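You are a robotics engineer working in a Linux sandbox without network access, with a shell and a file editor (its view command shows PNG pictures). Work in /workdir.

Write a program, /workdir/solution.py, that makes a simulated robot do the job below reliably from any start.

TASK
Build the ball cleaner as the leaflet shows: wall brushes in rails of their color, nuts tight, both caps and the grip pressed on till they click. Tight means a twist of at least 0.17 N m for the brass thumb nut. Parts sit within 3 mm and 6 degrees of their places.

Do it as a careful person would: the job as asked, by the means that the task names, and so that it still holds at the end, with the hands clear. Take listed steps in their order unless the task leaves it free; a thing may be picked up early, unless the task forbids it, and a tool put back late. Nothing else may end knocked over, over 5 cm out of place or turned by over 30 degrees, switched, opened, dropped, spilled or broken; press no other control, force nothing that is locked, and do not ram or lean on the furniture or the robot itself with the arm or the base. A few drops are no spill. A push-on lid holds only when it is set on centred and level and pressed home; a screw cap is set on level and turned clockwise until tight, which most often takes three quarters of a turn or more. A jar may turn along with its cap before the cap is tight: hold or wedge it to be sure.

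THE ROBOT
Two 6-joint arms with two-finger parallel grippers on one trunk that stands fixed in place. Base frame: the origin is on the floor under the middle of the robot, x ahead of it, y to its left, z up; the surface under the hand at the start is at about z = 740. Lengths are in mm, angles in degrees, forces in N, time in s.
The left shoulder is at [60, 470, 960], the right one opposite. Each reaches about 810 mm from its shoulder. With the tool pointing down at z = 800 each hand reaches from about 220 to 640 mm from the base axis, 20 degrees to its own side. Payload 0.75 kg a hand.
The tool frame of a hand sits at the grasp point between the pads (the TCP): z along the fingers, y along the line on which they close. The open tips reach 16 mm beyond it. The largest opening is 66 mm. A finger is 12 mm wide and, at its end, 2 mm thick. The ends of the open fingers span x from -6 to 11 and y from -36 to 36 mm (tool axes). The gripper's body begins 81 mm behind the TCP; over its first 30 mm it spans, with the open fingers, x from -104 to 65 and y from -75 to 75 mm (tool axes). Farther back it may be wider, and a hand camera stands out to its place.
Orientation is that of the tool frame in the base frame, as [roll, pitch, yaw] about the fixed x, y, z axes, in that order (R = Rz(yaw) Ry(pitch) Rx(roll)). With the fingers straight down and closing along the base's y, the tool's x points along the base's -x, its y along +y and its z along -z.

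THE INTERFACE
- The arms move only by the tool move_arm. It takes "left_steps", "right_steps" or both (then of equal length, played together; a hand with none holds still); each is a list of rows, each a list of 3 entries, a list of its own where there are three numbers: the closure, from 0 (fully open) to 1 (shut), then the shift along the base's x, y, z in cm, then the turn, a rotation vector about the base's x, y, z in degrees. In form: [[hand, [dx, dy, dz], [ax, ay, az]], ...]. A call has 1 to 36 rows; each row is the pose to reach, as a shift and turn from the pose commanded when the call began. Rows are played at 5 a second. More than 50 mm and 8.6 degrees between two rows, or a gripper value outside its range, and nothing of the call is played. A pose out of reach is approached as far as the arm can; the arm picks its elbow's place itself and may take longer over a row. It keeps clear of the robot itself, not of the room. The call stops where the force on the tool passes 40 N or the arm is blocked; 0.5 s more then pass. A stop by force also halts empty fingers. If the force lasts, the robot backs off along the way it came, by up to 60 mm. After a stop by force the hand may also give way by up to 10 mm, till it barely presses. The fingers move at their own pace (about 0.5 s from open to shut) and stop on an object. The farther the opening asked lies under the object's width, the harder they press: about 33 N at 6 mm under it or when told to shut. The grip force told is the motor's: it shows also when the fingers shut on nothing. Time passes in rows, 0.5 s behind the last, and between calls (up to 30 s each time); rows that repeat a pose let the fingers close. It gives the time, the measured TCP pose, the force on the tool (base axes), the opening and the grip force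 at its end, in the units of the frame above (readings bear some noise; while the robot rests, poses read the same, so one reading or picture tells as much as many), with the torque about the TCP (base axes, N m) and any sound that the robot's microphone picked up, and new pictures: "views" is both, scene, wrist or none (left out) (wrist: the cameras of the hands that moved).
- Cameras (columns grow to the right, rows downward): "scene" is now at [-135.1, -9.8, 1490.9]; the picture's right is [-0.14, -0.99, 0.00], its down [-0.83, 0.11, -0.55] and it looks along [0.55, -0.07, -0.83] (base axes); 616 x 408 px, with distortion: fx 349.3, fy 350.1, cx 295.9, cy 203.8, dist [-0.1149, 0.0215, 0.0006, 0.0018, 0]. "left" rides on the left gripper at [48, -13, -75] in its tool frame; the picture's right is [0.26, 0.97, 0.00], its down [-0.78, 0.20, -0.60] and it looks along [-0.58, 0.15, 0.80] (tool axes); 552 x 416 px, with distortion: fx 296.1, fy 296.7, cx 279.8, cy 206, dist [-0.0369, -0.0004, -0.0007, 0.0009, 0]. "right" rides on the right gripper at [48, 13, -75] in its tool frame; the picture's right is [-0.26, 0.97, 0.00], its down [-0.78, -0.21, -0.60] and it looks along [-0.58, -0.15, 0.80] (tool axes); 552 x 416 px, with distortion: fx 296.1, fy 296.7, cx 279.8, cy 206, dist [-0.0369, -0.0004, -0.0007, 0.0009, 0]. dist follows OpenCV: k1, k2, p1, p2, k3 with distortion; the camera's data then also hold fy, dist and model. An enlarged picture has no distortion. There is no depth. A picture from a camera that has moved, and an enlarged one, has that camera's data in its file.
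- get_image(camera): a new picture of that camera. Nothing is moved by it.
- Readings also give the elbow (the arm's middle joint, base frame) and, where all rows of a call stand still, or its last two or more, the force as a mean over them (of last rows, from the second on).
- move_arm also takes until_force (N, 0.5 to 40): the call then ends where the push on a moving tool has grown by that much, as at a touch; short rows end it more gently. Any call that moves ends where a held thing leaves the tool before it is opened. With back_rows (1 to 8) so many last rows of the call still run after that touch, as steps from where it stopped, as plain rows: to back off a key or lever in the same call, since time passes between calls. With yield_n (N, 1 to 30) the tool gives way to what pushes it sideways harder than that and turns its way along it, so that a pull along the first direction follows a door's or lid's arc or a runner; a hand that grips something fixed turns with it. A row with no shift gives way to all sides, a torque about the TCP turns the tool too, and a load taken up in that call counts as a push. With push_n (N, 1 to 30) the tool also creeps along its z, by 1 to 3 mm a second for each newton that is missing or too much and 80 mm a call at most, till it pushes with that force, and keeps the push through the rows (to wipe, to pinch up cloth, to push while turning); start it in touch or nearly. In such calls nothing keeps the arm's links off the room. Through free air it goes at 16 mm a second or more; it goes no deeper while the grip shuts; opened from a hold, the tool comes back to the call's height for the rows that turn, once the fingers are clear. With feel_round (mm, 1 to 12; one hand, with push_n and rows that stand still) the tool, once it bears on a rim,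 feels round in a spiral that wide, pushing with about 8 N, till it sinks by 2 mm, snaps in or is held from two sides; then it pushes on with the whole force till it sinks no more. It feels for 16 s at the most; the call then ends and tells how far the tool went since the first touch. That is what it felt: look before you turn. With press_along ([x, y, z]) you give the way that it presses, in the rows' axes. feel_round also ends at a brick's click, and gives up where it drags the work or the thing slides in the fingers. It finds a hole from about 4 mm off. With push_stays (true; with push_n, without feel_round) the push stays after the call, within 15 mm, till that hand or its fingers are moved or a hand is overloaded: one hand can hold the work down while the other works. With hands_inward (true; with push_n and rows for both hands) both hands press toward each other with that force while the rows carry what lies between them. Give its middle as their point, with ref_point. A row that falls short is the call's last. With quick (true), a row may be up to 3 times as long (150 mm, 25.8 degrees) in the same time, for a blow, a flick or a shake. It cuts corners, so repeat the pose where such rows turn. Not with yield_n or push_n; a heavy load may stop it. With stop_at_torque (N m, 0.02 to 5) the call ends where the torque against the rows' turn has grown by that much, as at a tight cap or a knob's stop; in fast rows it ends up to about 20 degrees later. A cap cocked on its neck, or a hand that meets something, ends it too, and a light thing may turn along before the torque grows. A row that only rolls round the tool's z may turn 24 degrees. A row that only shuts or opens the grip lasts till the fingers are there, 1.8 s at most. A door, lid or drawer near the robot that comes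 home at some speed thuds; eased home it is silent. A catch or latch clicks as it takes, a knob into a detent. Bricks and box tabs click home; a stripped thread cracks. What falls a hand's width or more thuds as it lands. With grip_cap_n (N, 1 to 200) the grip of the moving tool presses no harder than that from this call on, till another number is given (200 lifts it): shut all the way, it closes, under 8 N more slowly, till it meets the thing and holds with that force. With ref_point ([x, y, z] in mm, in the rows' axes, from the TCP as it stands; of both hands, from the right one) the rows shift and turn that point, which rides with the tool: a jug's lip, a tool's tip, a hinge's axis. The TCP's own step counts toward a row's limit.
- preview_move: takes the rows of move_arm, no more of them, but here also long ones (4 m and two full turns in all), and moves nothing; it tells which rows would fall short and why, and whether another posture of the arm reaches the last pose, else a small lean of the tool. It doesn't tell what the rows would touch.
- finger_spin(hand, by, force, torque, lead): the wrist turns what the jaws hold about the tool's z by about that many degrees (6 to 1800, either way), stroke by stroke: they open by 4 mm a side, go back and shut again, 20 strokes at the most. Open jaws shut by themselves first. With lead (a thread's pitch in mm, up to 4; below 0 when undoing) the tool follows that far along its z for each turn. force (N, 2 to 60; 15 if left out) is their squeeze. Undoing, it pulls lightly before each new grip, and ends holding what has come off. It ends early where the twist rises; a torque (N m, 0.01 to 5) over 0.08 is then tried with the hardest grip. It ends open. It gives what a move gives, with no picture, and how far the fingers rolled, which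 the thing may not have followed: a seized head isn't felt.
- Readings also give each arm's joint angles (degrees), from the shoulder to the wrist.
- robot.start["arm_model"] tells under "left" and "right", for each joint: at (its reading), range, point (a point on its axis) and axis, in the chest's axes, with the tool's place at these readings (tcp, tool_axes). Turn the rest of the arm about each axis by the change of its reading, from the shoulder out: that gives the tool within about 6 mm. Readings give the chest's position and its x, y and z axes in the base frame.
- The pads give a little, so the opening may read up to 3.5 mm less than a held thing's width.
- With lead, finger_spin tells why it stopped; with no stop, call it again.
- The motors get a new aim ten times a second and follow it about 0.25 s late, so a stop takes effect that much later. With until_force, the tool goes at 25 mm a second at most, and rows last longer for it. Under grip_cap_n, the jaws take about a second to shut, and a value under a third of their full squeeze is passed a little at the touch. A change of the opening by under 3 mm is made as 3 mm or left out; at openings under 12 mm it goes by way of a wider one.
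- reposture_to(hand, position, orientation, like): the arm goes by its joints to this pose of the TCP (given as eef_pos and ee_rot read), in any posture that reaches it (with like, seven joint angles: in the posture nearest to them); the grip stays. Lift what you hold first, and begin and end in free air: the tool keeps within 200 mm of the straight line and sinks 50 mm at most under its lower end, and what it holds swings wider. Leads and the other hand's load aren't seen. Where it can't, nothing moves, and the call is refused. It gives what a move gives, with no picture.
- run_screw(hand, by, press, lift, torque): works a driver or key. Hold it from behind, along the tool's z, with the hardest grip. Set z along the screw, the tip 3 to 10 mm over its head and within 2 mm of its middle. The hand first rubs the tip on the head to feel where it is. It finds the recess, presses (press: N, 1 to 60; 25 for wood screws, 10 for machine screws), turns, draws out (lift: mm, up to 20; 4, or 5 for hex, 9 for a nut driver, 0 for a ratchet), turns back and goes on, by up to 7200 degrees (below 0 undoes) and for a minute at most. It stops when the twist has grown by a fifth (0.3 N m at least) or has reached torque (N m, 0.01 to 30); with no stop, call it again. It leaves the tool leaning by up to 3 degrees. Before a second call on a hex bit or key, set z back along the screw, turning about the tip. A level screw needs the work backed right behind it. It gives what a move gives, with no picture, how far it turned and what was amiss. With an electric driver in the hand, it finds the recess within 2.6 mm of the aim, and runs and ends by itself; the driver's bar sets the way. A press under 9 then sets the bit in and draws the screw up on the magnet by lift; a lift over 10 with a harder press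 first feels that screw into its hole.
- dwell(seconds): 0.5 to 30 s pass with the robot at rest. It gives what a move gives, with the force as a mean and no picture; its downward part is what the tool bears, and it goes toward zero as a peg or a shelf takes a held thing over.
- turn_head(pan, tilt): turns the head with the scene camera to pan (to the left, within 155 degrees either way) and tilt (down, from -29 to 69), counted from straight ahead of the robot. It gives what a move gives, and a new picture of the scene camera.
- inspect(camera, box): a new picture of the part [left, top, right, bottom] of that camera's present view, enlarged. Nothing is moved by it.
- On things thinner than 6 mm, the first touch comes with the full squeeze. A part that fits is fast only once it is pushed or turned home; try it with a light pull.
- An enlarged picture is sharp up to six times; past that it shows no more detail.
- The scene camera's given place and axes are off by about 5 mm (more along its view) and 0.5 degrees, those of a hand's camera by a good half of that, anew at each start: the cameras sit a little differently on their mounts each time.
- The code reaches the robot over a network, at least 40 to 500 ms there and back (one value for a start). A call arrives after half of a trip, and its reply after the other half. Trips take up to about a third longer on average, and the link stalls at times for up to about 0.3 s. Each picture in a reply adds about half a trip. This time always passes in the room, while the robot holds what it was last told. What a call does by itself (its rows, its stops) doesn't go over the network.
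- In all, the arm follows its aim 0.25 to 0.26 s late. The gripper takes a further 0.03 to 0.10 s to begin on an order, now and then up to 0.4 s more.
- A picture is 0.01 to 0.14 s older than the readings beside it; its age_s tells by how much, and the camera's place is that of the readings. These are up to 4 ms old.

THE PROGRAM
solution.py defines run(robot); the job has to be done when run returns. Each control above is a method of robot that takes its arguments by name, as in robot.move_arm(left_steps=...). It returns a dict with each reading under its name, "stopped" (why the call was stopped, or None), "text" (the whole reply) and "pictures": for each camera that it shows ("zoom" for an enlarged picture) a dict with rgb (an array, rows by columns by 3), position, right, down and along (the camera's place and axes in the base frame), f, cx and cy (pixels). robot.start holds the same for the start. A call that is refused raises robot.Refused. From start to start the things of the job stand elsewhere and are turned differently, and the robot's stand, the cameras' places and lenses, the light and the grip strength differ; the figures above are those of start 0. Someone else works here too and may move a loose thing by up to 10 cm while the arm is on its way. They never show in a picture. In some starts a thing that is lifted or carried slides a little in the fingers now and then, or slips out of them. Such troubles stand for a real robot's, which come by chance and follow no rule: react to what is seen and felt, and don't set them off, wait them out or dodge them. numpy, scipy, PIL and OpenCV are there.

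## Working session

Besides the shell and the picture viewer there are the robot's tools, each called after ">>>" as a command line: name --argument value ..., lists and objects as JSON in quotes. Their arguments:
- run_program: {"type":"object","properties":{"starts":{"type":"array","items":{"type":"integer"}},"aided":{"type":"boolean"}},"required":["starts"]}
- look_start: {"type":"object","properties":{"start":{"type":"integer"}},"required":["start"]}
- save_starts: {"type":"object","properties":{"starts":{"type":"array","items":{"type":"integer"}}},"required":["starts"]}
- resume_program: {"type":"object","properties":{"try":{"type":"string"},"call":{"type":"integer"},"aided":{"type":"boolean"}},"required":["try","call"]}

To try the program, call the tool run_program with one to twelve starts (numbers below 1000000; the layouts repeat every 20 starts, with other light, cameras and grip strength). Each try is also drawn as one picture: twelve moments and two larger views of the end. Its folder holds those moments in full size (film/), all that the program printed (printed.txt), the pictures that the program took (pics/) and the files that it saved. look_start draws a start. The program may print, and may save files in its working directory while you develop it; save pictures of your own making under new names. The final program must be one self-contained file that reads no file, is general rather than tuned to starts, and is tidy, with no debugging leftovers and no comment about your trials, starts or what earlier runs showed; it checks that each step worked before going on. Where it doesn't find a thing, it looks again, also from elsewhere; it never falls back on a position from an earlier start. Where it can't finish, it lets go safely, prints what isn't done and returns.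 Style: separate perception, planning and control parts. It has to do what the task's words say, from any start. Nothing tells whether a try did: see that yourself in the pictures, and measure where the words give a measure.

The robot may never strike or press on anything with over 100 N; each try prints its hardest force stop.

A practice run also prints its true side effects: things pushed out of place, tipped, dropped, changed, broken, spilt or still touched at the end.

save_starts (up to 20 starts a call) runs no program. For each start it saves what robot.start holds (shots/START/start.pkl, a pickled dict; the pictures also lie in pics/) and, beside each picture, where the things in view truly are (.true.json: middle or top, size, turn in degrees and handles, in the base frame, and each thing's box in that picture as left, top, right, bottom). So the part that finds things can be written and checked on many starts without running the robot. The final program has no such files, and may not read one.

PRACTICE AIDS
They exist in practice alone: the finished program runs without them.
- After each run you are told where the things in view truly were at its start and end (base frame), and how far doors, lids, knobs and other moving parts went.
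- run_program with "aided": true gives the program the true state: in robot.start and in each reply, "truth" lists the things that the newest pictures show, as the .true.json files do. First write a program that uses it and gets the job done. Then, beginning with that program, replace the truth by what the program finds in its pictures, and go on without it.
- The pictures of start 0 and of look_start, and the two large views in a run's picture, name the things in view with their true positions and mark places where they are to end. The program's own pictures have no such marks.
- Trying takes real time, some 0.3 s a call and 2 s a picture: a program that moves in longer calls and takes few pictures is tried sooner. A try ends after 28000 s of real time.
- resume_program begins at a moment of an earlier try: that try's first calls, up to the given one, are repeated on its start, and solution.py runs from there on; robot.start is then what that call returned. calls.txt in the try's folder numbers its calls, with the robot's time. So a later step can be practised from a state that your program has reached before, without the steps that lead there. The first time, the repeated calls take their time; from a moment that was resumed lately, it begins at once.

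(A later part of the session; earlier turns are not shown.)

```bash
cd /workdir; cat src/c_vision.py src/d_belief.py
```

```text
# =============================================================================
# Perception: fitting the models to pictures
# =============================================================================

Fit = namedtuple("Fit", "pose cov share weakest count")
OVEREXPOSED = 246


class Picture:
    """One picture with its lens, the camera's pose as read, and its edges."""

    def __init__(self, data):
        self.rgb = np.asarray(data["rgb"])
        self.focal = np.array([data["f"], data.get("fy") or data["f"]])
        self.centre = np.array([data["cx"], data["cy"]])
        self.dist = np.zeros(5) if data.get("dist") is None else np.asarray(data["dist"], float)
        axes = np.column_stack([data["right"], data["down"], data["along"]])
        self.read = pose(data["position"], Rotation.from_matrix(axes).as_matrix())
        self.size = np.array(self.rgb.shape[1::-1])
        self.smooth = cv2.GaussianBlur(self.rgb.astype(np.float32), (0, 0), 0.7)
        tones = 40 * np.log(self.smooth + 40)
        slopes = [cv2.Sobel(tones, cv2.CV_32F, *axis, scale=0.125) for axis in ((1, 0), (0, 1))]
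        self.tensor = [(slopes[a] * slopes[b]).sum(2) for a, b in ((0, 0), (0, 1), (1, 1))]
        self.grain = max(0.25, float(np.sqrt(np.percentile((self.tensor[0] + self.tensor[2])[::3, ::3], 50))))
        self._likeness = {}

    def project(self, points):
        x, y = (points[:, :2] / np.maximum(points[:, 2:], 1)).T
        k1, k2, p1, p2, _ = self.dist
        r2 = np.minimum(x * x + y * y, 3.0)
        gain = 1 + r2 * (k1 + r2 * k2)
        bent = np.c_[x * gain + 2 * p1 * x * y + p2 * (r2 + 2 * x * x),
                     y * gain + 2 * p2 * x * y + p1 * (r2 + 2 * y * y)]
        return bent * self.focal + self.centre

    def shows(self, points, margin=3):
        pixels = self.project(points)
        return (points[:, 2] > 20) & np.all((pixels > margin) & (pixels < self.size - 1 - margin), axis=1)

    @cached_property
    def gaps(self):
        """For eight edge directions, each pixel's distance from the nearest such edge."""
        xx, xy, yy = (cv2.GaussianBlur(part, (0, 0), 0.8) for part in self.tensor)
        strength = np.sqrt(np.hypot(xx - yy, 2 * xy))
        angle = 0.5 * np.arctan2(2 * xy, xx - yy)
        slopes = [(100 * strength * f(angle)).astype(np.int16) for f in (np.cos, np.sin)]
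        limit = 100 * (0.5 + 1.5 * self.grain)
        edges = cv2.Canny(*slopes, 0.7 * limit, limit, L2gradient=True) > 0
        marks = [edges & (np.abs(wrap(np.degrees(angle) - 22.5 * k, 180)) < 20) for k in range(8)]
        return np.stack([cv2.distanceTransform((~mark).astype(np.uint8), cv2.DIST_L2, 3) for mark in marks])

    def indices(self, points):
        """Rows and columns of the pixels in which points of any array shape lie."""
        pixels = np.clip(self.project(points.reshape(-1, 3)) + 0.5, 0, self.size - 1).astype(int)
        return pixels[:, 1].reshape(points.shape[:-1]), pixels[:, 0].reshape(points.shape[:-1])

    def likeness(self, name, white):
        """How much each pixel looks like a colour, from 0 to 1; an overexposed channel may stand for a brighter one."""
        if name not in self._likeness:
            colour, balanced = COLOURS[name], (self.smooth + 1) / white.astype(np.float32)
            tint, clipped = np.float32(colour.tint), self.smooth > OVEREXPOSED
            level = np.where(clipped, np.float32(1.4), balanced / tint).min(2, keepdims=True)
            balanced = np.maximum(balanced, level * tint)
            brightness = balanced.mean(2)
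            away = balanced / brightness[..., None] - tint
            away -= np.clip(away @ (1 - tint) / np.square(1 - tint).sum(), 0, colour.sheen)[..., None] * (1 - tint)
            off = np.square(away).sum(2) / colour.slack ** 2
            beyond = (brightness - np.clip(brightness, colour.dark, colour.bright)) / 0.07
            self._likeness[name] = np.exp(-off ** 2 - beyond ** 2)
        return self._likeness[name]

    def colour_share(self, points, colours, white):
        """How well points, along the last axis of an array, show their colours."""
        rows, columns = self.indices(points)
        return np.mean([self.likeness(name, white)[rows[..., i], columns[..., i]]
                        for i, name in enumerate(colours)], axis=0)

    def edges_across(self, pixels, normals, reach):
        """Offsets and weights of the five strongest edges on a line across each pixel."""
        steps = np.arange(-reach - 2, reach + 3, dtype=np.float32)
        tones = 0
        for side in (-1.5, 0, 1.5):
            origins = pixels + side * normals[:, ::-1] * (1, -1)
            xs, ys = ((origins[:, k, None] + normals[:, k, None] * steps).astype(np.float32) for k in (0, 1))
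            tones = tones + cv2.remap(self.smooth, xs, ys, cv2.INTER_LINEAR, borderMode=cv2.BORDER_REPLICATE)
        tones = tones * 40 / (tones.mean(1, keepdims=True) + 120)
        slope = np.linalg.norm(tones[:, 2:] - tones[:, :-2], axis=2) / 2
        before, here, after = slope[:, :-2], slope[:, 1:-1], slope[:, 2:]
        peaks = np.where((here > before) & (here >= after), here, 0)
        offsets = steps[2:-2] + 0.5 * (before - after) / np.minimum(before - 2 * here + after, -1e-6)
        best = np.argsort(-peaks, axis=1)[:, :5]
        peaks = np.maximum(np.take_along_axis(peaks, best, 1) - self.grain, 0) ** 2
        weights = peaks / (peaks + (0.4 + self.grain) ** 2) * (peaks / (peaks[:, :1] + 1e-9)) ** 0.15
        return np.where(peaks > 0, np.take_along_axis(offsets, best, 1), 99), weights


class Outline:
    """The edge points of a rigid group of models that a camera sees.

    `members` are (model, pose in the group) and `blockers` are (model, pose in the camera's frame).
    """

    def __init__(self, picture, members, placed, blockers=(), limit=700):
        self.picture = picture
        eye = inverse(placed)[:3, 3]
        found = []
        for model, where in members:
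            points, tangents, beside = model.edges(apply(inverse(where), eye))
            found.append((apply(where, points), tangents @ where[:3, :3].T, apply(where, beside)))
        points, tangents, beside = (np.vstack(column) for column in zip(*found))
        seen = np.flatnonzero(picture.shows(apply(placed, points)))
        seen = seen[thinned(len(seen), 2 * limit)]
        hiding = [member for member in members if isinstance(member[0], Model)]
        for model, where in hiding + [(model, inverse(placed) @ at) for model, at in blockers]:
            if len(seen):
                local = inverse(where)
                seen = seen[~model.hides(apply(local, beside[seen]), apply(local, eye))]
        seen = seen[thinned(len(seen), limit)]
        self.points, self.tangents = points[seen], tangents[seen]

    def __len__(self):
        return len(self.points)

    def view(self, placed):
        """Pixels, edge normals, and the pixels' motion for each unit of twist."""
        spots = apply(placed, self.points)
        pixels = self.picture.project(spots)
        by_shift = np.stack([self.picture.project(spots + 0.01 * axis) - pixels
                             for axis in placed[:3, :3].T], axis=2) / 0.01
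        by_turn = np.radians(np.cross(self.points[:, None], by_shift))
        runs = np.einsum("nij,nj->ni", by_shift, self.tangents)
        normals = runs[:, ::-1] * (1, -1) / (np.linalg.norm(runs, axis=1, keepdims=True) + 1e-9)
        return pixels, normals, np.concatenate([by_shift, by_turn], axis=2)


def thinned(count, limit):
    """Indices of at most `limit` of `count` things, spread over all of them."""
    return np.sort(np.random.default_rng(0).permutation(count)[:limit])


def sector(normals):
    return np.round(np.degrees(np.arctan2(normals[:, 1], normals[:, 0])) / 22.5).astype(int) % 8


def sweep(picture, white, model, rest, turns, spots, step):
    """Tries a resting model at many spots and turns of its ground, all in the camera's frame.

    Returns the likely poses of the ground, the best first.
    """
    middle, tried = spots.mean(0), []
    slack = 1.5 + step * picture.focal[0] / middle[2]
    for rotation in turns:
        ground = pose(middle, rotation)
        points, colours = model.surface(inverse(ground @ rest)[:3, 3], 40)
        points = apply(rest, points) @ rotation.T
        rough = picture.colour_share(spots[:, None] + points[:8], colours[:8], white)
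        likely = spots[np.argsort(-rough)[:max(60, len(spots) // 12)]]
        outline = Outline(picture, [(model, rest)], ground, limit=90)
        if len(outline):
            pixels = picture.indices(likely[:, None] + outline.points @ rotation.T)
            gaps = picture.gaps[(sector(outline.view(ground)[1]), *pixels)]
            scores = picture.colour_share(likely[:, None] + points, colours, white) \
                + np.maximum(1 - gaps / slack, 0).mean(1)
            tried += [(scores[i], pose(likely[i], rotation)) for i in np.argsort(-scores)[:30]]
    return [ground for score, ground in sorted(tried, key=lambda entry: -entry[0]) if score > 0.6]


def hidden(points, blockers):
    """Tells for each of some points in the camera's frame whether it lies behind one of some blockers."""
    return np.any([np.zeros(len(points), bool)]
                  + [lump.hides(apply(inverse(at), points), inverse(at)[:3, 3]) for lump, at in blockers], axis=0)


def colour_fit(picture, white, model, placed, blockers):
    """How well a model's colours show on it, and how well just beside it, where they should not."""
    eye = inverse(placed)[:3, 3]
    points, colours = model.surface(eye, 240)
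    seen = np.flatnonzero(~hidden(apply(placed, points), blockers))
    if len(seen) < 40:
        return 0, 0
    points, colours = points[seen], [colours[i] for i in seen]
    steps = np.cross(points - eye, np.random.default_rng(0).standard_normal(points.shape))
    beside = points + max(6, model.size / 25) * steps / np.linalg.norm(steps, axis=1, keepdims=True)
    free = np.flatnonzero(~model.trace(np.tile(eye, (len(points), 1)), 2 * beside - eye).any(1))
    return (picture.colour_share(apply(placed, points), colours, white),
            picture.colour_share(apply(placed, beside[free]), [colours[i] for i in free], white) if len(free) else 0)


def search(outline, placed, cov, keep=4):
    """Draws poses from the prior and returns the few whose edges lie nearest to the picture's."""
    picture, random = outline.picture, np.random.default_rng(0)
    pixels, normals, motion = (part[thinned(len(outline), 200)] for part in outline.view(placed))
    root = np.linalg.cholesky(cov)
    motion = (motion @ root).astype(np.float32)
    scatter = np.sqrt(np.square(motion).sum((1, 2)).mean())
    direction = sector(normals)

    def cost(draws, slack):
        spots = pixels[:, :, None] + motion @ draws.T.astype(np.float32) + 0.5
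        xs, ys = (np.clip(spots[:, k].astype(int), 0, picture.size[k] - 1) for k in (0, 1))
        gaps = np.minimum(picture.gaps[direction[:, None], ys, xs] / slack, 1)
        return gaps.mean(0) + 0.004 * np.square(draws).sum(1)

    def distinct(draws, costs, count, apart):
        order = np.argsort(costs)[:400]
        draws, shifts = draws[order], motion[::10] @ draws[order].T
        free, chosen = np.ones(len(draws), bool), []
        while free.any() and len(chosen) < count:
            chosen.append(np.argmax(free))
            free &= np.sqrt(np.square(shifts - shifts[..., chosen[-1], None]).sum(1).mean(0)) > apart
        return draws[chosen]

    draws = 1.3 * random.standard_normal((2500, 6))
    draws[0] = 0
    slack = max(3.0, 0.35 * scatter)
    seeds = distinct(draws, cost(draws, slack), 10, 0.7 * slack)
    stiffness = np.einsum("nij,nik->jk", motion, motion) / len(motion)
    while True:
        step = np.linalg.cholesky(np.linalg.inv(stiffness / (0.3 * slack) ** 2 + 4 * np.eye(6)))
        slack = max(2.5, 0.75 * slack)
        draws = seeds[:, None] + random.standard_normal((len(seeds), 80, 6)) @ step.T
        draws[:, 0] = seeds
        costs = cost(draws.reshape(-1, 6), slack).reshape(len(seeds), -1)
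        seeds = draws[np.arange(len(seeds)), costs.argmin(1)]
        if slack == 2.5:
            return [root @ seed for seed in distinct(seeds, costs.min(1), keep, 2.0)]


def refine(outline, prior, cov, twist, windows=(2.5, 1.8, 1.2, 0.9)):
    """Pulls the outline onto the nearest edges; returns the twist, its information and two shares."""
    stiffness = np.linalg.inv(cov)
    for window in windows:
        pixels, normals, motion = outline.view(prior @ twist_pose(twist))
        offsets, strengths = outline.picture.edges_across(pixels, normals, int(3 * window) + 1)
        rows = np.einsum("ni,nij->nj", normals, motion)
        worth = min(1.0, 60 / len(outline)) / 0.6 ** 2
        change = np.zeros(6)
        for _ in range(4):
            nearness = strengths * np.exp(-0.5 * np.square((offsets - (rows @ change)[:, None]) / window))
            weights = worth * nearness / (nearness.sum(1, keepdims=True) + 0.15)
            information = rows.T @ (rows * weights.sum(1, keepdims=True))
            pull = rows.T @ (weights * offsets).sum(1)
            change = np.linalg.solve(information + stiffness, pull - stiffness @ twist)
        twist = twist + change
    support = nearness.max(1)
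    weakest = eigvalsh(normals.T * support @ normals, normals.T @ normals + np.eye(2))[0]
    return twist, information, float(support.mean()), float(weakest)


def fit(picture, members, prior, cov, blockers=()):
    """The pose of a group of models in the camera's frame, from a prior with its covariance.

    The result tells what share of the outline lies on edges of the picture: in all, and in its weakest direction.
    """
    outline = Outline(picture, members, prior, blockers)
    if len(outline) < 12:
        return Fit(prior, cov, 0.0, 0.0, len(outline))
    stiffness = np.linalg.inv(cov)
    tries = [refine(outline, prior, cov, seed) for seed in [np.zeros(6)] + search(outline, prior, cov)]
    twist = max(tries, key=lambda found: found[2] - 0.004 * found[0] @ stiffness @ found[0])[0]
    outline = Outline(picture, members, prior @ twist_pose(twist), blockers)
    if len(outline) < 12:
        return Fit(prior, cov, 0.0, 0.0, len(outline))
    twist, information, *shares = refine(outline, prior, cov, twist, (1.8, 1.2, 0.9, 0.9))
    return Fit(prior @ twist_pose(twist), np.linalg.inv(information + stiffness), *shares, len(outline))


# =============================================================================
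# Perception: what is believed about all poses, with their errors
# =============================================================================


class Belief:
    """One Kalman filter over the errors of the arms, the cameras and the things."""

    def __init__(self):
        self.cov = np.zeros((0, 0))
        self.owners = []

    def add(self, owner, cov):
        slot = slice(len(self.cov), len(self.cov) + len(cov))
        self.cov = block_diag(self.cov, cov)
        self.owners.append(owner)
        return slot

    def redefine(self, slot, rows, cov=0):
        """Makes some errors a mix of the present ones, plus new noise."""
        change = np.eye(len(self.cov))
        change[slot] = rows
        self.cov = change @ self.cov @ change.T
        self.cov[slot, slot] += cov

    def learn(self, rows, before, shift, after):
        """Takes in that a mix of errors with covariance `before` is `shift`, with covariance `after`."""
        gain = self.cov @ rows.T @ np.linalg.inv(before)
        self.cov -= gain @ (before - after) @ gain.T
        self.cov = (self.cov + self.cov.T) / 2
        change = gain @ shift
        for owner in self.owners:
            owner.correct(change[owner.slot])


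class Frame:
    """A frame that rides on another one; the belief holds the error of its pose there."""

    def __init__(self, belief, parent, local, cov):
        self.belief, self.parent, self.local = belief, parent, local
        self.slot = belief.add(self, cov)

    @property
    def pose(self):
        return self.parent.pose @ self.local if self.parent else self.local

    def rows(self):
        """How the belief's errors move this frame, in its own axes."""
        rows = np.zeros((6, len(self.belief.cov)))
        rows[:, self.slot] = np.eye(6)
        return rows + adjoint(inverse(self.local)) @ self.parent.rows() if self.parent else rows

    def correct(self, change):
        self.local = self.local @ twist_pose(change)

    def seen_from(self, other):
        """Its pose in another frame, and how the belief's errors change that."""
        local = inverse(other.pose) @ self.pose
        return local, self.rows() - adjoint(inverse(local)) @ other.rows()

    def ride_on(self, parent):
        self.local, rows = self.seen_from(parent)
        self.parent = parent
        self.belief.redefine(self.slot, rows)

    def shift(self, offset):
        """Moves the frame by an offset in its own axes, and its errors with it."""
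        self.local = self.local @ offset
        self.belief.redefine(self.slot, adjoint(inverse(offset)) @ np.eye(len(self.belief.cov))[self.slot])

    def put(self, parent, local, cov):
        """Forgets what was known of it."""
        self.parent, self.local = parent, local
        self.belief.redefine(self.slot, 0, cov)

    def loosen(self, cov):
        self.belief.cov[self.slot, self.slot] += cov

    def constrain(self, mixes, shifts, sigmas):
        """Takes in that some mixes of its own twist have the given values, within `sigmas`."""
        rows = np.zeros((len(mixes), len(self.belief.cov)))
        rows[:, self.slot] = mixes
        before = rows @ self.belief.cov @ rows.T + spread(*sigmas)
        self.belief.learn(rows, before, np.asarray(shifts, float), 0 * before)


class Thing(Frame):
    """A part, a board or the tub; it has no parent as long as it is not found.

    `doubt` is the covariance of how it may shift unnoticed, `grasp` tells how it was last held,
    `fast` whether it is screwed or pressed on, `fallen` whether it was found out of its usual stance,
    and `misses` where a hand has looked for it in vain.
    """

    def __init__(self, belief, name):
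        super().__init__(belief, None, np.eye(4), np.eye(6))
        self.name = name
        self.period, self.share, self.model = KINDS[name]
        self.size = self.model.size
        self.doubt, self.grasp, self.fast, self.fallen, self.misses = None, None, False, False, []

    @property
    def root(self):
        """The lowest thing of the stack that it stands in."""
        return self.parent.root if isinstance(self.parent, Thing) else self

    @property
    def corners(self):
        return apply(self.pose, np.where(CUBE > 0, self.model.high, self.model.low))

    @property
    def top(self):
        return apply(self.pose, self.model.hull)[:, 2].max()

    def lose(self):
        """Takes it to be missing; its pose then tells where it was last."""
        self.put(None, self.pose, np.eye(6))

    def miss(self):
        """Notes that a hand did not find it where it was believed to be."""
        if not self.fast:
            self.misses.append(self.pose)
            self.lose()

    def recast(self, mistake):
        """Takes it to be in another pose that looks nearly the same."""
        self.shift(mistake)
        self.doubt = carried(inverse(mistake), self.doubt)
        self.grasp = self.grasp and self.grasp.moved(inverse(mistake))

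    def rides_on(self, frame):
        return self.parent is frame or isinstance(self.parent, Thing) and self.parent.rides_on(frame)


class Chain:
    """The kinematics of one arm, as the robot gives them."""

    JOINTS = [0, 1, 3, 4, 5, 6]

    def __init__(self, model, chest):
        self.rest, self.limits = (np.array(model[key])[self.JOINTS] for key in ("at", "range"))
        self.points = apply(chest, np.array(model["point"])[self.JOINTS])
        self.axes = np.array(model["axis"])[self.JOINTS] @ chest[:3, :3].T
        self.axes /= np.linalg.norm(self.axes, axis=1, keepdims=True)
        tool_axes = Rotation.from_matrix(np.transpose(model["tool_axes"])).as_matrix()
        self.tool = chest @ pose(model["tcp"], tool_axes)

    def links(self, joints):
        """The tool's pose, and a point on each joint's axis with its direction."""
        moved, points, axes = np.eye(4), [], []
        for point, axis, angle in zip(self.points, self.axes, joints - self.rest):
            points.append(apply(moved, point))
            axes.append(moved[:3, :3] @ axis)
            rotation = turn(axis * angle)
            moved = moved @ pose(point - rotation @ point, rotation)
        return moved @ self.tool, np.array(points), np.array(axes)

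    def forward(self, joints):
        """The tool's pose, and its twist in its own axes for a degree of each joint."""
        tool, points, axes = self.links(joints)
        shifts = np.radians(np.cross(axes, tool[:3, 3] - points))
        return tool, np.hstack([shifts @ tool[:3, :3], axes @ tool[:3, :3]]).T

    def levers(self, joints):
        """The lever with which the hand's weight turns each joint."""
        tool, points, axes = self.links(joints)
        return -np.cross(axes, apply(tool, (0, 0, -110)) - points)[:, 2]

    def guess(self, goal):
        """An elbow-up posture from which to solve for a pose."""
        def bearing(tool):
            away = apply(tool, (0, 0, -200)) - self.points[0]
            return np.degrees(np.arctan2(away[1], away[0]))

        swing = self.rest[0] + wrap(bearing(goal) - bearing(self.tool)) * self.axes[0, 2]
        joints = np.array([swing, 35, 90, 0, 55, 0])
        tool, motion = self.forward(joints)
        joints[5] = yaw_of(inverse(tool) @ goal) * motion[5, 5]
        return joints

    def solve(self, goal, joints):
        """Joint angles near `joints` that give this pose, or None."""
        joints, worth = np.array(joints, float), np.array([1, 1, 1, 3, 3, 3.0])
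        for _ in range(40):
            tool, motion = self.forward(joints)
            miss, motion = worth * pose_twist(inverse(tool) @ goal), worth[:, None] * motion
            if np.abs(miss).max() < 0.01:
                return joints
            step = np.linalg.solve(motion.T @ motion + 0.01 * np.eye(6), motion.T @ miss)
            joints += step * min(1, 25 / np.abs(step).max())
            joints[2] = max(joints[2], self.limits[2, 0])
        return None


class Linkage:
    """Where an arm's wrist truly is: its joint readings with errors that are learnt from pictures.

    Each joint has a fixed offset, a sag under its load, and a rest that drifts as the arm moves.
    """

    OFFSET = np.array([1.5, 1.5, 1.5, 2.5, 2.5, 2.5])
    SAG = np.array([0.01, 1.0, 1.0, 1.5, 1.5, 0.01])
    DRIFT = np.array([0.15, 0.15, 0.2, 0.35, 0.35, 0.35])

    def __init__(self, belief, chain, joints):
        self.belief, self.chain, self.joints = belief, chain, joints
        self.errors = np.zeros((3, 6))
        self.slot = belief.add(self, spread(*self.OFFSET, *self.SAG, *self.DRIFT))
        self._pose = None

    def shares(self, joints):
        """How much of each kind of error each joint shows in this posture."""
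        return np.array([np.ones(6), self.chain.levers(joints) / (400, 400, 300, 100, 100, 100), np.ones(6)])

    def true_joints(self, joints):
        return joints + (self.errors * self.shares(joints)).sum(0)

    @property
    def pose(self):
        if self._pose is None:
            self._pose = self.chain.links(self.true_joints(self.joints))[0]
        return self._pose

    def rows(self):
        motion = self.chain.forward(self.true_joints(self.joints))[1]
        rows = np.zeros((6, len(self.belief.cov)))
        rows[:, self.slot] = np.hstack([motion * share for share in self.shares(self.joints)])
        return rows

    def correct(self, change):
        self.errors += change.reshape(3, 6)
        self._pose = None

    def read(self, joints):
        kept = np.exp(-np.linalg.norm(joints - self.joints) / 60)
        drift = slice(self.slot.stop - 6, self.slot.stop)
        self.belief.redefine(drift, kept * np.eye(len(self.belief.cov))[drift],
                             (1 - kept ** 2) * spread(*self.DRIFT))
        self.errors[2] *= kept
        self.joints, self._pose = joints, None

    def solve(self, goal, guess):
        """The readings at which the wrist truly has this pose, or None."""
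        true = self.chain.solve(goal, self.true_joints(guess))
        if true is None:
            return None
        joints = true
        for _ in range(2):
            joints = joints + true - self.true_joints(joints)
        return joints
```

```bash
cd /workdir; cat src/e_scene.py
```

```text
# =============================================================================
# Perception: finding and following the things in pictures
# =============================================================================

Shot = namedtuple("Shot", "picture camera")
Area = namedtuple("Area", "middle half")
# How a thing lies on its patch of ground, how far it may be off that, and how near to and far from the tub.
Stance = namedtuple("Stance", "rest slack fallen zone", defaults=[(0, np.inf)])
Sighting = namedtuple("Sighting", "score count ground stance shot")
TABLE_HEIGHT = 740.0
TABLE = Area((500, 0), (250, 560))
TILES = [Area((x, y), (148, 210)) for x in (292, 578) for y in (0, 390, -390)]
FINGERS_SHARE, ENOUGH_POINTS = 0.6, 25
# About this much of a board is hidden by the parts on it.
COVERED_SHARE = 0.15
# Each further survey is made with another pan and tilt of the head, and asks a lower score of a sighting.
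SURVEYS = [(0, 46, 0.98), (14, 54, 0.92), (-14, 54, 0.88), (0, 38, 0.84)]
BASES = ("board", "tub")
BEARERS = (*BASES, "floor brush", "lid", "port cap")
FALLEN_SLACK, DETAIL_SLACK = spread(0, 0, 1.5, 4, 4, 0), spread(0.5, 0.5, 0.5, 0.3, 0.3, 1.5)
# The heights, tilts and zones at which a wide part may lie: on low things, on the tub, or leaning against that.
ASLANT = [(15, 0, (0, np.inf)), (25, 14, (100, np.inf)), (85, 0, (0, 80)), (100, 0, (0, 80)), (92, 13, (0, 80)),
          (90, 26, (0, 80)), (40, 25, (70, 190)), (50, 34, (60, 150)), (58, 42, (60, 150)), (66, 50, (60, 150))]
# The floor brush is narrower; it may also lie in the tub, on its post.
BRUSH_ASLANT = [(8, 8, (100, np.inf)), (17, 20, (100, np.inf)), (28, 36, (90, 140)), (38, 52, (80, 130)),
                (60, 5, (0, 35)), (70, 20, (0, 50)), (46, 40, (0, 35)), (56, 56, (10, 60))]


def standing(shift, yaw):
    """Covariance of a thing that stands flat."""
    return spread(shift, shift, 0.15, 0.08, 0.08, yaw)


def laid_out(thing):
    """The stance in which a thing stands in the kit."""
    height = ON_PEGS.get(thing.name, 0)
    return Stance(upright(z=height), spread(0, 0, 4, 0.3, 0.3, 0) * bool(height), False)


def all_stances(thing):
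    """The stances in which a thing may be found after a fall; a wide one may lie aslant on other things."""
    stances = [laid_out(thing)] + [Stance(rest, FALLEN_SLACK, True) for rest in rests(thing.name)]
    aslant, play = (BRUSH_ASLANT, 4) if thing.name == "floor brush" else (ASLANT, 14)
    return stances + [Stance(pose(height * UP, turn((0, tilt, 0))), spread(3, 3, play, 7, 7, 2), True, zone)
                      for height, tilt, zone in aslant if thing.name in BODIES]


def looks(thing, stance):
    """The model by which a thing is looked for in a stance, and the turn after which that looks the same again."""
    model, period = (BODIES[thing.name], 0) if stance.fallen and thing.name in BODIES else (thing.model, thing.period)
    return model, period if abs(stance.rest[2, 2]) > 0.999 else 360


def alike(first, second, distance, any_yaw=False):
    """Tells whether two poses are within a distance, and turned about the same way."""
    change = np.linalg.norm(first - second, axis=0)
    return change[3] < distance and change[2 * any_yaw:3].max() < 0.43


def grid(area, step):
    """Spots that cover an area."""
    axes = [np.arange(centre - reach, centre + reach + step / 2, step) for centre, reach in zip(*area)]
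    return np.array(np.meshgrid(*axes)).reshape(2, -1).T


def on_table(area, step):
    return np.insert(grid(area, step), 2, TABLE_HEIGHT, axis=1)


def table_colour(shot):
    """The colour of the bare table in a picture, beside which all others are judged; it may lie past pure white."""
    spots = apply(inverse(shot.camera.pose), on_table(TABLE, 12))
    samples = shot.picture.smooth[shot.picture.indices(spots[shot.picture.shows(spots)])]
    blueness = samples[:, 2] / samples.sum(1)
    pale = samples.sum(1) > 0.8 * np.median(samples.sum(1))
    white = np.median(samples[pale & (blueness >= np.percentile(blueness[pale], 65))], axis=0)
    return np.where(white > 253, 265, white)


class Scene:
    """The things on the table and the three cameras that see them."""

    def __init__(self, body, belief):
        self.body, self.belief = body, belief
        self.table = Frame(belief, None, upright(z=TABLE_HEIGHT), spread(0.01, 0.01, 2, 0.01, 0.01, 0.01))
        self.neck = Frame(belief, None, np.eye(4), np.eye(6))
        self.head = Frame(belief, self.neck, np.eye(4), spread(5, 5, 8, 0.5, 0.5, 0.5))
        self.kit = [Thing(belief, name) for name in KIT]
        self.tub = self.kit[KIT.index("tub")]
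        self.overview, self.white, self.good_score = None, None, None

    @property
    def things(self):
        return [thing for thing in self.kit if thing.root.parent]

    @property
    def missing(self):
        return [thing for thing in self.kit if not thing.parent]

    def named(self, name):
        return [thing for thing in self.things if thing.name == name]

    def turning_with(self, thing):
        """What rides on the rotor, the topmost first, if a thing is the rotor or one of those."""
        riders = [rider for rider in self.things for rotor in self.named("rotor") if rider.rides_on(rotor)]
        return sorted(riders, key=lambda rider: -rider.top) if thing.name == "rotor" or thing in riders else []

    def turn_head(self, pan, tilt):
        self.overview = Picture(self.body.call("turn_head", pan=pan, tilt=tilt)["pictures"]["scene"])
        self.neck.put(None, self.overview.read, spread(1, 1, 1, 0.15, 0.15, 0.15))
        self.white = table_colour(Shot(self.overview, self.head))

    def white_of(self, shot):
        return self.white if shot.camera is self.head else table_colour(shot)

    def hand_shot(self, arm):
        reply = self.body.call("get_image", camera=arm.side)
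        return Shot(Picture(reply["pictures"][arm.side]), arm.camera)

    def zoom(self, points, margin=15):
        """An enlarged scene picture that shows some points."""
        spots = apply(inverse(self.head.pose), points)
        pixels, size = self.overview.project(spots), self.overview.size
        half = np.ptp(pixels, axis=0) / 2 + margin * self.overview.focal / spots[:, 2].mean()
        half = size / 2 * np.clip(np.max(2 * half / size), 1 / 7, 1)
        middle = np.clip((pixels.min(0) + pixels.max(0)) / 2, half, size - half)
        box = np.r_[middle - half, middle + half].round().astype(int).tolist()
        return Shot(Picture(self.body.call("inspect", camera="scene", box=box)["pictures"]["zoom"]), self.head)

    def blockers(self, shot, seen=()):
        """All that can hide the things `seen`, in the camera's frame."""
        lumps = [(thing.model, thing.pose) for thing in self.things if thing not in seen and thing.name != "board"]
        for arm in self.body.arms:
            lumps += [(lump, arm.tool.pose @ at) for lump, at in fingers(arm.width)]
            lumps += [] if shot.camera is arm.camera else arm.lumps()
        to_camera = inverse(shot.camera.pose)
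        return [(lump, to_camera @ at) for lump, at in lumps + [(TRUNK, np.eye(4))]]

    def match(self, shot, frame, members, blockers, least, doubt=None):
        """Fits models that ride on a frame to a picture; learns from a fit with the `least` share and returns it.

        Where the frame fits clearly better once `doubt` is allowed for, it is taken to have shifted.
        """
        prior, rows = frame.seen_from(shot.camera)
        points = np.vstack([apply(at, model.points) for model, at in members])
        sight = np.r_[(points.min(0) + points.max(0)) / 2 - inverse(prior)[:3, 3], 0, 0, 0]
        sight *= 0.001 + 0.15 / np.linalg.norm(np.ptp(points, axis=0))
        cov = rows @ self.belief.cov @ rows.T + spread(0.1, 0.1, 0.1, 0.1, 0.1, 0.1) + np.outer(sight, sight)
        found = fit(shot.picture, members, prior, cov, blockers)
        if doubt is not None and found.share < 0.8 and found.count >= ENOUGH_POINTS:
            shifted = fit(shot.picture, members, prior, cov + doubt, blockers)
            better = found.share + max(0.08, 8 / found.count)
            if shifted.share > max(better, least + 0.04) and shifted.count >= ENOUGH_POINTS:
                frame.loosen(doubt)
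                found, cov = shifted, cov + doubt
        if found.share >= least:
            self.belief.learn(rows, cov, pose_twist(inverse(prior) @ found.pose), found.cov)
        return found

    def measure(self, shot, thing, doubt=None):
        """Measures a thing, and the tub or a board with what stands firmly on it.

        Tells whether it is there, or None if it is hidden.
        """
        group = [thing] + [other for other in self.things
                           if other.parent is thing and thing.parent is self.table and other.name != "rotor"]
        members = [(member.model, inverse(thing.pose) @ member.pose) for member in group]
        found = self.match(shot, thing, members, self.blockers(shot, group), thing.share,
                           thing.doubt if doubt is None else doubt)
        return True if found.share >= thing.share else False if found.count >= ENOUGH_POINTS else None

    def calibrate(self, arm, picture):
        """Finds how a hand's camera sits, from its view of its own fingers."""
        found = self.match(Shot(picture, arm.camera), arm.tool, fingers(arm.width), (), FINGERS_SHARE)
        return found.share >= FINGERS_SHARE

    def realign(self, shot, thing):
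        """Tells apart the turns at which a thing looks nearly the same; returns whether it was much mistaken."""
        if thing.name not in LOOKALIKES or tilt_of(thing.pose) > 65:
            return False
        placed, blockers, white = thing.seen_from(shot.camera)[0], self.blockers(shot, [thing]), self.white_of(shot)
        turns, detail, weight = LOOKALIKES[thing.name]
        fits = [fit(shot.picture, [(detail, np.eye(4))], guess, DETAIL_SLACK, blockers + [(thing.model, guess)])
                for guess in placed @ turns]
        best = max(fits, key=lambda found: found.share
                   + weight * colour_fit(shot.picture, white, detail, found.pose, ())[0])
        mistake = min(turns, key=lambda other: angle_between(placed @ other, best.pose))
        thing.recast(mistake)
        return angle_between(mistake, np.eye(4)) > 10

    def recheck(self, part):
        """Looks from the head at a part with ears that had fallen; returns whether its turn was mistaken."""
        if not part.fallen or part.name not in ON_PEGS:
            return False
        shot = self.zoom(part.corners)
        return bool(self.measure(shot, part)) and self.realign(shot, part)

    @property
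    def bearers(self):
        """The things on which a fallen part may come to lie."""
        return [thing for thing in self.things if thing.name in BEARERS and tilt_of(thing.pose) < 10]

    def support(self, spots, bearers):
        """The height of the table and of each of some things over each spot."""
        heights = [np.full(len(spots), self.table.pose[2, 3])]
        for bearer in bearers:
            local = apply(inverse(bearer.pose), np.insert(spots, 2, bearer.pose[2, 3], axis=1))
            heights.append(bearer.pose[2, 3] + bearer.model.top(local[:, :2]))
        return np.array(heights)

    def explained(self, shot, thing, placed):
        """Tells whether the robot or known things show where a thing would, at a pose in the camera's frame."""
        points = apply(placed, thing.model.surface(inverse(placed)[:3, 3], 60)[0])
        met = hidden(points, self.blockers(shot, self.things))
        for other in self.things:
            if (other.name == "board") == (thing.name == "board"):
                local = inverse(other.pose) @ shot.camera.pose
                ends = points * (1.005 if other.name in BEARERS else 2)
                met |= other.model.trace(np.tile(local[:3, 3], (len(points), 1)), apply(local, ends)).any(1)
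        return met.mean() > 0.6

    def seeds(self, shot, white, thing, area, stance):
        """Yields the likely poses of the ground under a thing in some stance, with their covariance."""
        to_camera, step = inverse(shot.camera.pose), max(3.0, thing.size / 45)
        spots = grid(area, step)
        away = np.linalg.norm(spots - self.tub.pose[:2, 3], axis=1)
        spots = spots[(away >= stance.zone[0]) & (away < stance.zone[1])]
        anywhere = stance.fallen and thing.name not in BODIES
        bearers = [] if thing.name in BASES else self.bearers if anywhere else self.named("board")
        spots = apply(to_camera, np.c_[spots, self.support(spots, bearers).max(0)])
        spots = spots[shot.picture.shows(spots)]
        model, period = looks(thing, stance)
        yaw_step = max(6.0, np.degrees(3 * step / thing.size))
        turns = [to_camera[:3, :3] @ turn((0, 0, yaw)) for yaw in np.arange(0, period or 1, yaw_step)]
        cov = stance.slack + spread(step, step, 0.3, 0.3, 0.3, 0.6 * yaw_step if period else 0.01)
        tried = []
        for ground in sweep(shot.picture, white, model, stance.rest, turns, spots, step) if len(spots) else ():
            if not any(alike(ground, other, thing.size / 4) for other in tried) \
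                    and not self.explained(shot, thing, ground @ stance.rest):
                tried.append(ground)
                yield ground, cov

    def judge(self, shot, white, thing, stance, ground, cov):
        """Fits a thing to a picture from a guess, and scores how well its edges and colours show."""
        blockers = self.blockers(shot, [other for other in self.things if not stance.fallen])
        model = looks(thing, stance)[0]
        for _ in range(2):
            found = fit(shot.picture, [(model, stance.rest)], ground, cov, blockers)
            ground = found.pose
        inside, beside = colour_fit(shot.picture, white, model, ground @ stance.rest, blockers)
        if thing.name in MIRRORING:
            inside, beside = max(inside, min(0.85, 2 * inside)), min(beside, 0.3)
        elif thing.name == "board":
            inside += COVERED_SHARE
        placed = shot.camera.pose @ ground
        score = found.share + 0.6 * inside - 0.5 * beside + 0.2 * (thing.name in BASES) \
            - 0.1 * sum(alike(placed @ stance.rest, miss, 6, not thing.period) for miss in thing.misses)
        middle, normal = (ground @ stance.rest)[:3, [3, 2]].T
        edge_on = thing.name in BODIES and abs(normal @ middle) < 0.15 * np.linalg.norm(middle)
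        if stance.fallen:
            score -= 0.004 * tilt_of(placed) ** 2 / stance.slack[3, 3] + (found.weakest < 0.6 * thing.share)
        plain = inside > 0.5 and found.share > thing.share and found.count >= ENOUGH_POINTS and not edge_on \
            and shot.picture.shows(apply(ground @ stance.rest, thing.model.hull)).mean() > 0.85 \
            and not self.explained(shot, thing, ground @ stance.rest)
        return Sighting(score if plain else score - 1, found.count, placed, stance, shot)

    def sightings(self, shot, thing, area, stances):
        """The poses in an area at which a picture seems to show a thing, the best first."""
        white = self.white_of(shot)
        found = [self.judge(shot, white, thing, stance, *seed)
                 for stance in stances for seed in islice(self.seeds(shot, white, thing, area, stance), 5)]
        return sorted(found, key=lambda sighting: -sighting.score)

    def accept(self, thing, sightings):
        """Takes a thing to lie at the good sighting that explains the most edges; tells whether there is one."""
        good = [sighting for sighting in sightings if sighting.score >= self.good_score]
        if not good:
            return False
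        _, _, placed, stance, shot = max(good, key=lambda sighting: sighting.score + 0.35 * np.log(sighting.count))
        boards = [] if thing.name in BASES else self.named("board")
        index = self.support(placed[None, :2, 3], boards).argmax()
        parent = ([self.table] + boards)[index]
        local = inverse(parent.pose) @ placed
        if not stance.fallen:
            local = upright(*local[:2, 3], parent.model.high[2] if index else 0, yaw_of(local) if thing.period else 0)
        yaw = 4 if thing.period or stance.fallen else 0.01
        thing.put(parent, local @ stance.rest, carried(inverse(stance.rest), standing(12, yaw) + stance.slack))
        thing.doubt = carried(inverse(stance.rest), standing(4, yaw))
        thing.fallen = stance.fallen
        if stance.fallen:
            self.realign(shot, thing)
        self.measure(shot, thing)
        if stance.fallen and thing.name in BODIES:
            self.keep_above(thing, boards)
            sight = thing.seen_from(shot.camera)[0]
            sight = np.r_[sight[:3, 3] @ sight[:3, :3] / np.linalg.norm(sight[:3, 3]), 0, 0, 0]
            thing.doubt = thing.doubt + np.outer(15 * sight, 15 * sight) + spread(0, 0, 0, 6, 6, 0)
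        return True

    def keep_above(self, thing, boards):
        """Takes in that a thing has not sunk into the table or a board."""
        points = apply(thing.pose, thing.model.hull)
        sunk = np.percentile(self.support(points[:, :2], boards).max(0) - points[:, 2], 90)
        if sunk > 0:
            thing.constrain([np.r_[thing.pose[2, :3], 0, 0, 0]], [sunk], [0.1])

    def comb(self, views, things):
        """Looks for things that stand as they are laid out, in some shots with the area to search in each."""
        in_vain = set()
        for thing in things:
            if thing.name in in_vain or not self.accept(thing, [
                    found for shot, area in views for found in self.sightings(shot, thing, area, [laid_out(thing)])]):
                in_vain.add(thing.name)

    def hunt(self, thing, shot, area, hints):
        """Looks for a thing that may have fallen, in an area and at some poses; tells whether it is found.

        What the head sees is checked in close-ups.
        """
        stances = all_stances(thing)
        found = self.sightings(shot, thing, area, stances)
        if shot.camera is self.head:
            reach, spots = 0.6 * thing.size * CUBE, []
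            for sighting in found:
                if all(np.linalg.norm(sighting.ground[:3, 3] - spot) > 25 for spot in spots):
                    spots.append(sighting.ground[:3, 3])
            found = [close for spot in spots[:3]
                     for close in self.sightings(self.zoom(spot + reach), thing, Area(spot[:2], (15, 15)), stances)]
            stance = Stance(np.eye(4), spread(1.5, 1.5, 5, 3, 3, 3), True)
            found += [self.judge(self.zoom(apply(hint, reach)), self.white, thing, stance,
                                 inverse(self.head.pose) @ hint, stance.slack) for hint in hints]
        return self.accept(thing, found)

    def review(self, base):
        """Takes a close look at the tub or a board, and at what is on it; what is gone is then missing."""
        shot = self.zoom(np.vstack([base.corners, base.corners + 50 * UP]), 5)
        if self.measure(shot, base) is False:
            shot = self.zoom(base.corners, 110)
            if not self.measure(shot, base, standing(45, 12)):
                base.lose()
        for thing in self.things:
            if thing.parent is base and base is not self.tub and self.measure(shot, thing) is False:
                thing.lose()
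        return shot

    def survey(self, pan, tilt, good_score):
        """Checks from the head where the things are, and looks over the boards for those that are missing."""
        self.turn_head(pan, tilt)
        self.good_score = good_score
        self.comb([(Shot(self.overview, self.head), TABLE)], [base for base in self.missing if base.name in BASES])
        for tub in self.named("tub"):
            shot = self.review(tub)
            if tub.parent and not any(thing.rides_on(tub) for thing in self.things):
                self.realign(shot, tub)
        views = [(self.review(board), Area(board.pose[:2, 3], np.ptp(board.corners, axis=0)[:2] / 2))
                 for board in self.named("board")]
        self.comb(views, [thing for thing in self.missing if thing.grasp is None])
```

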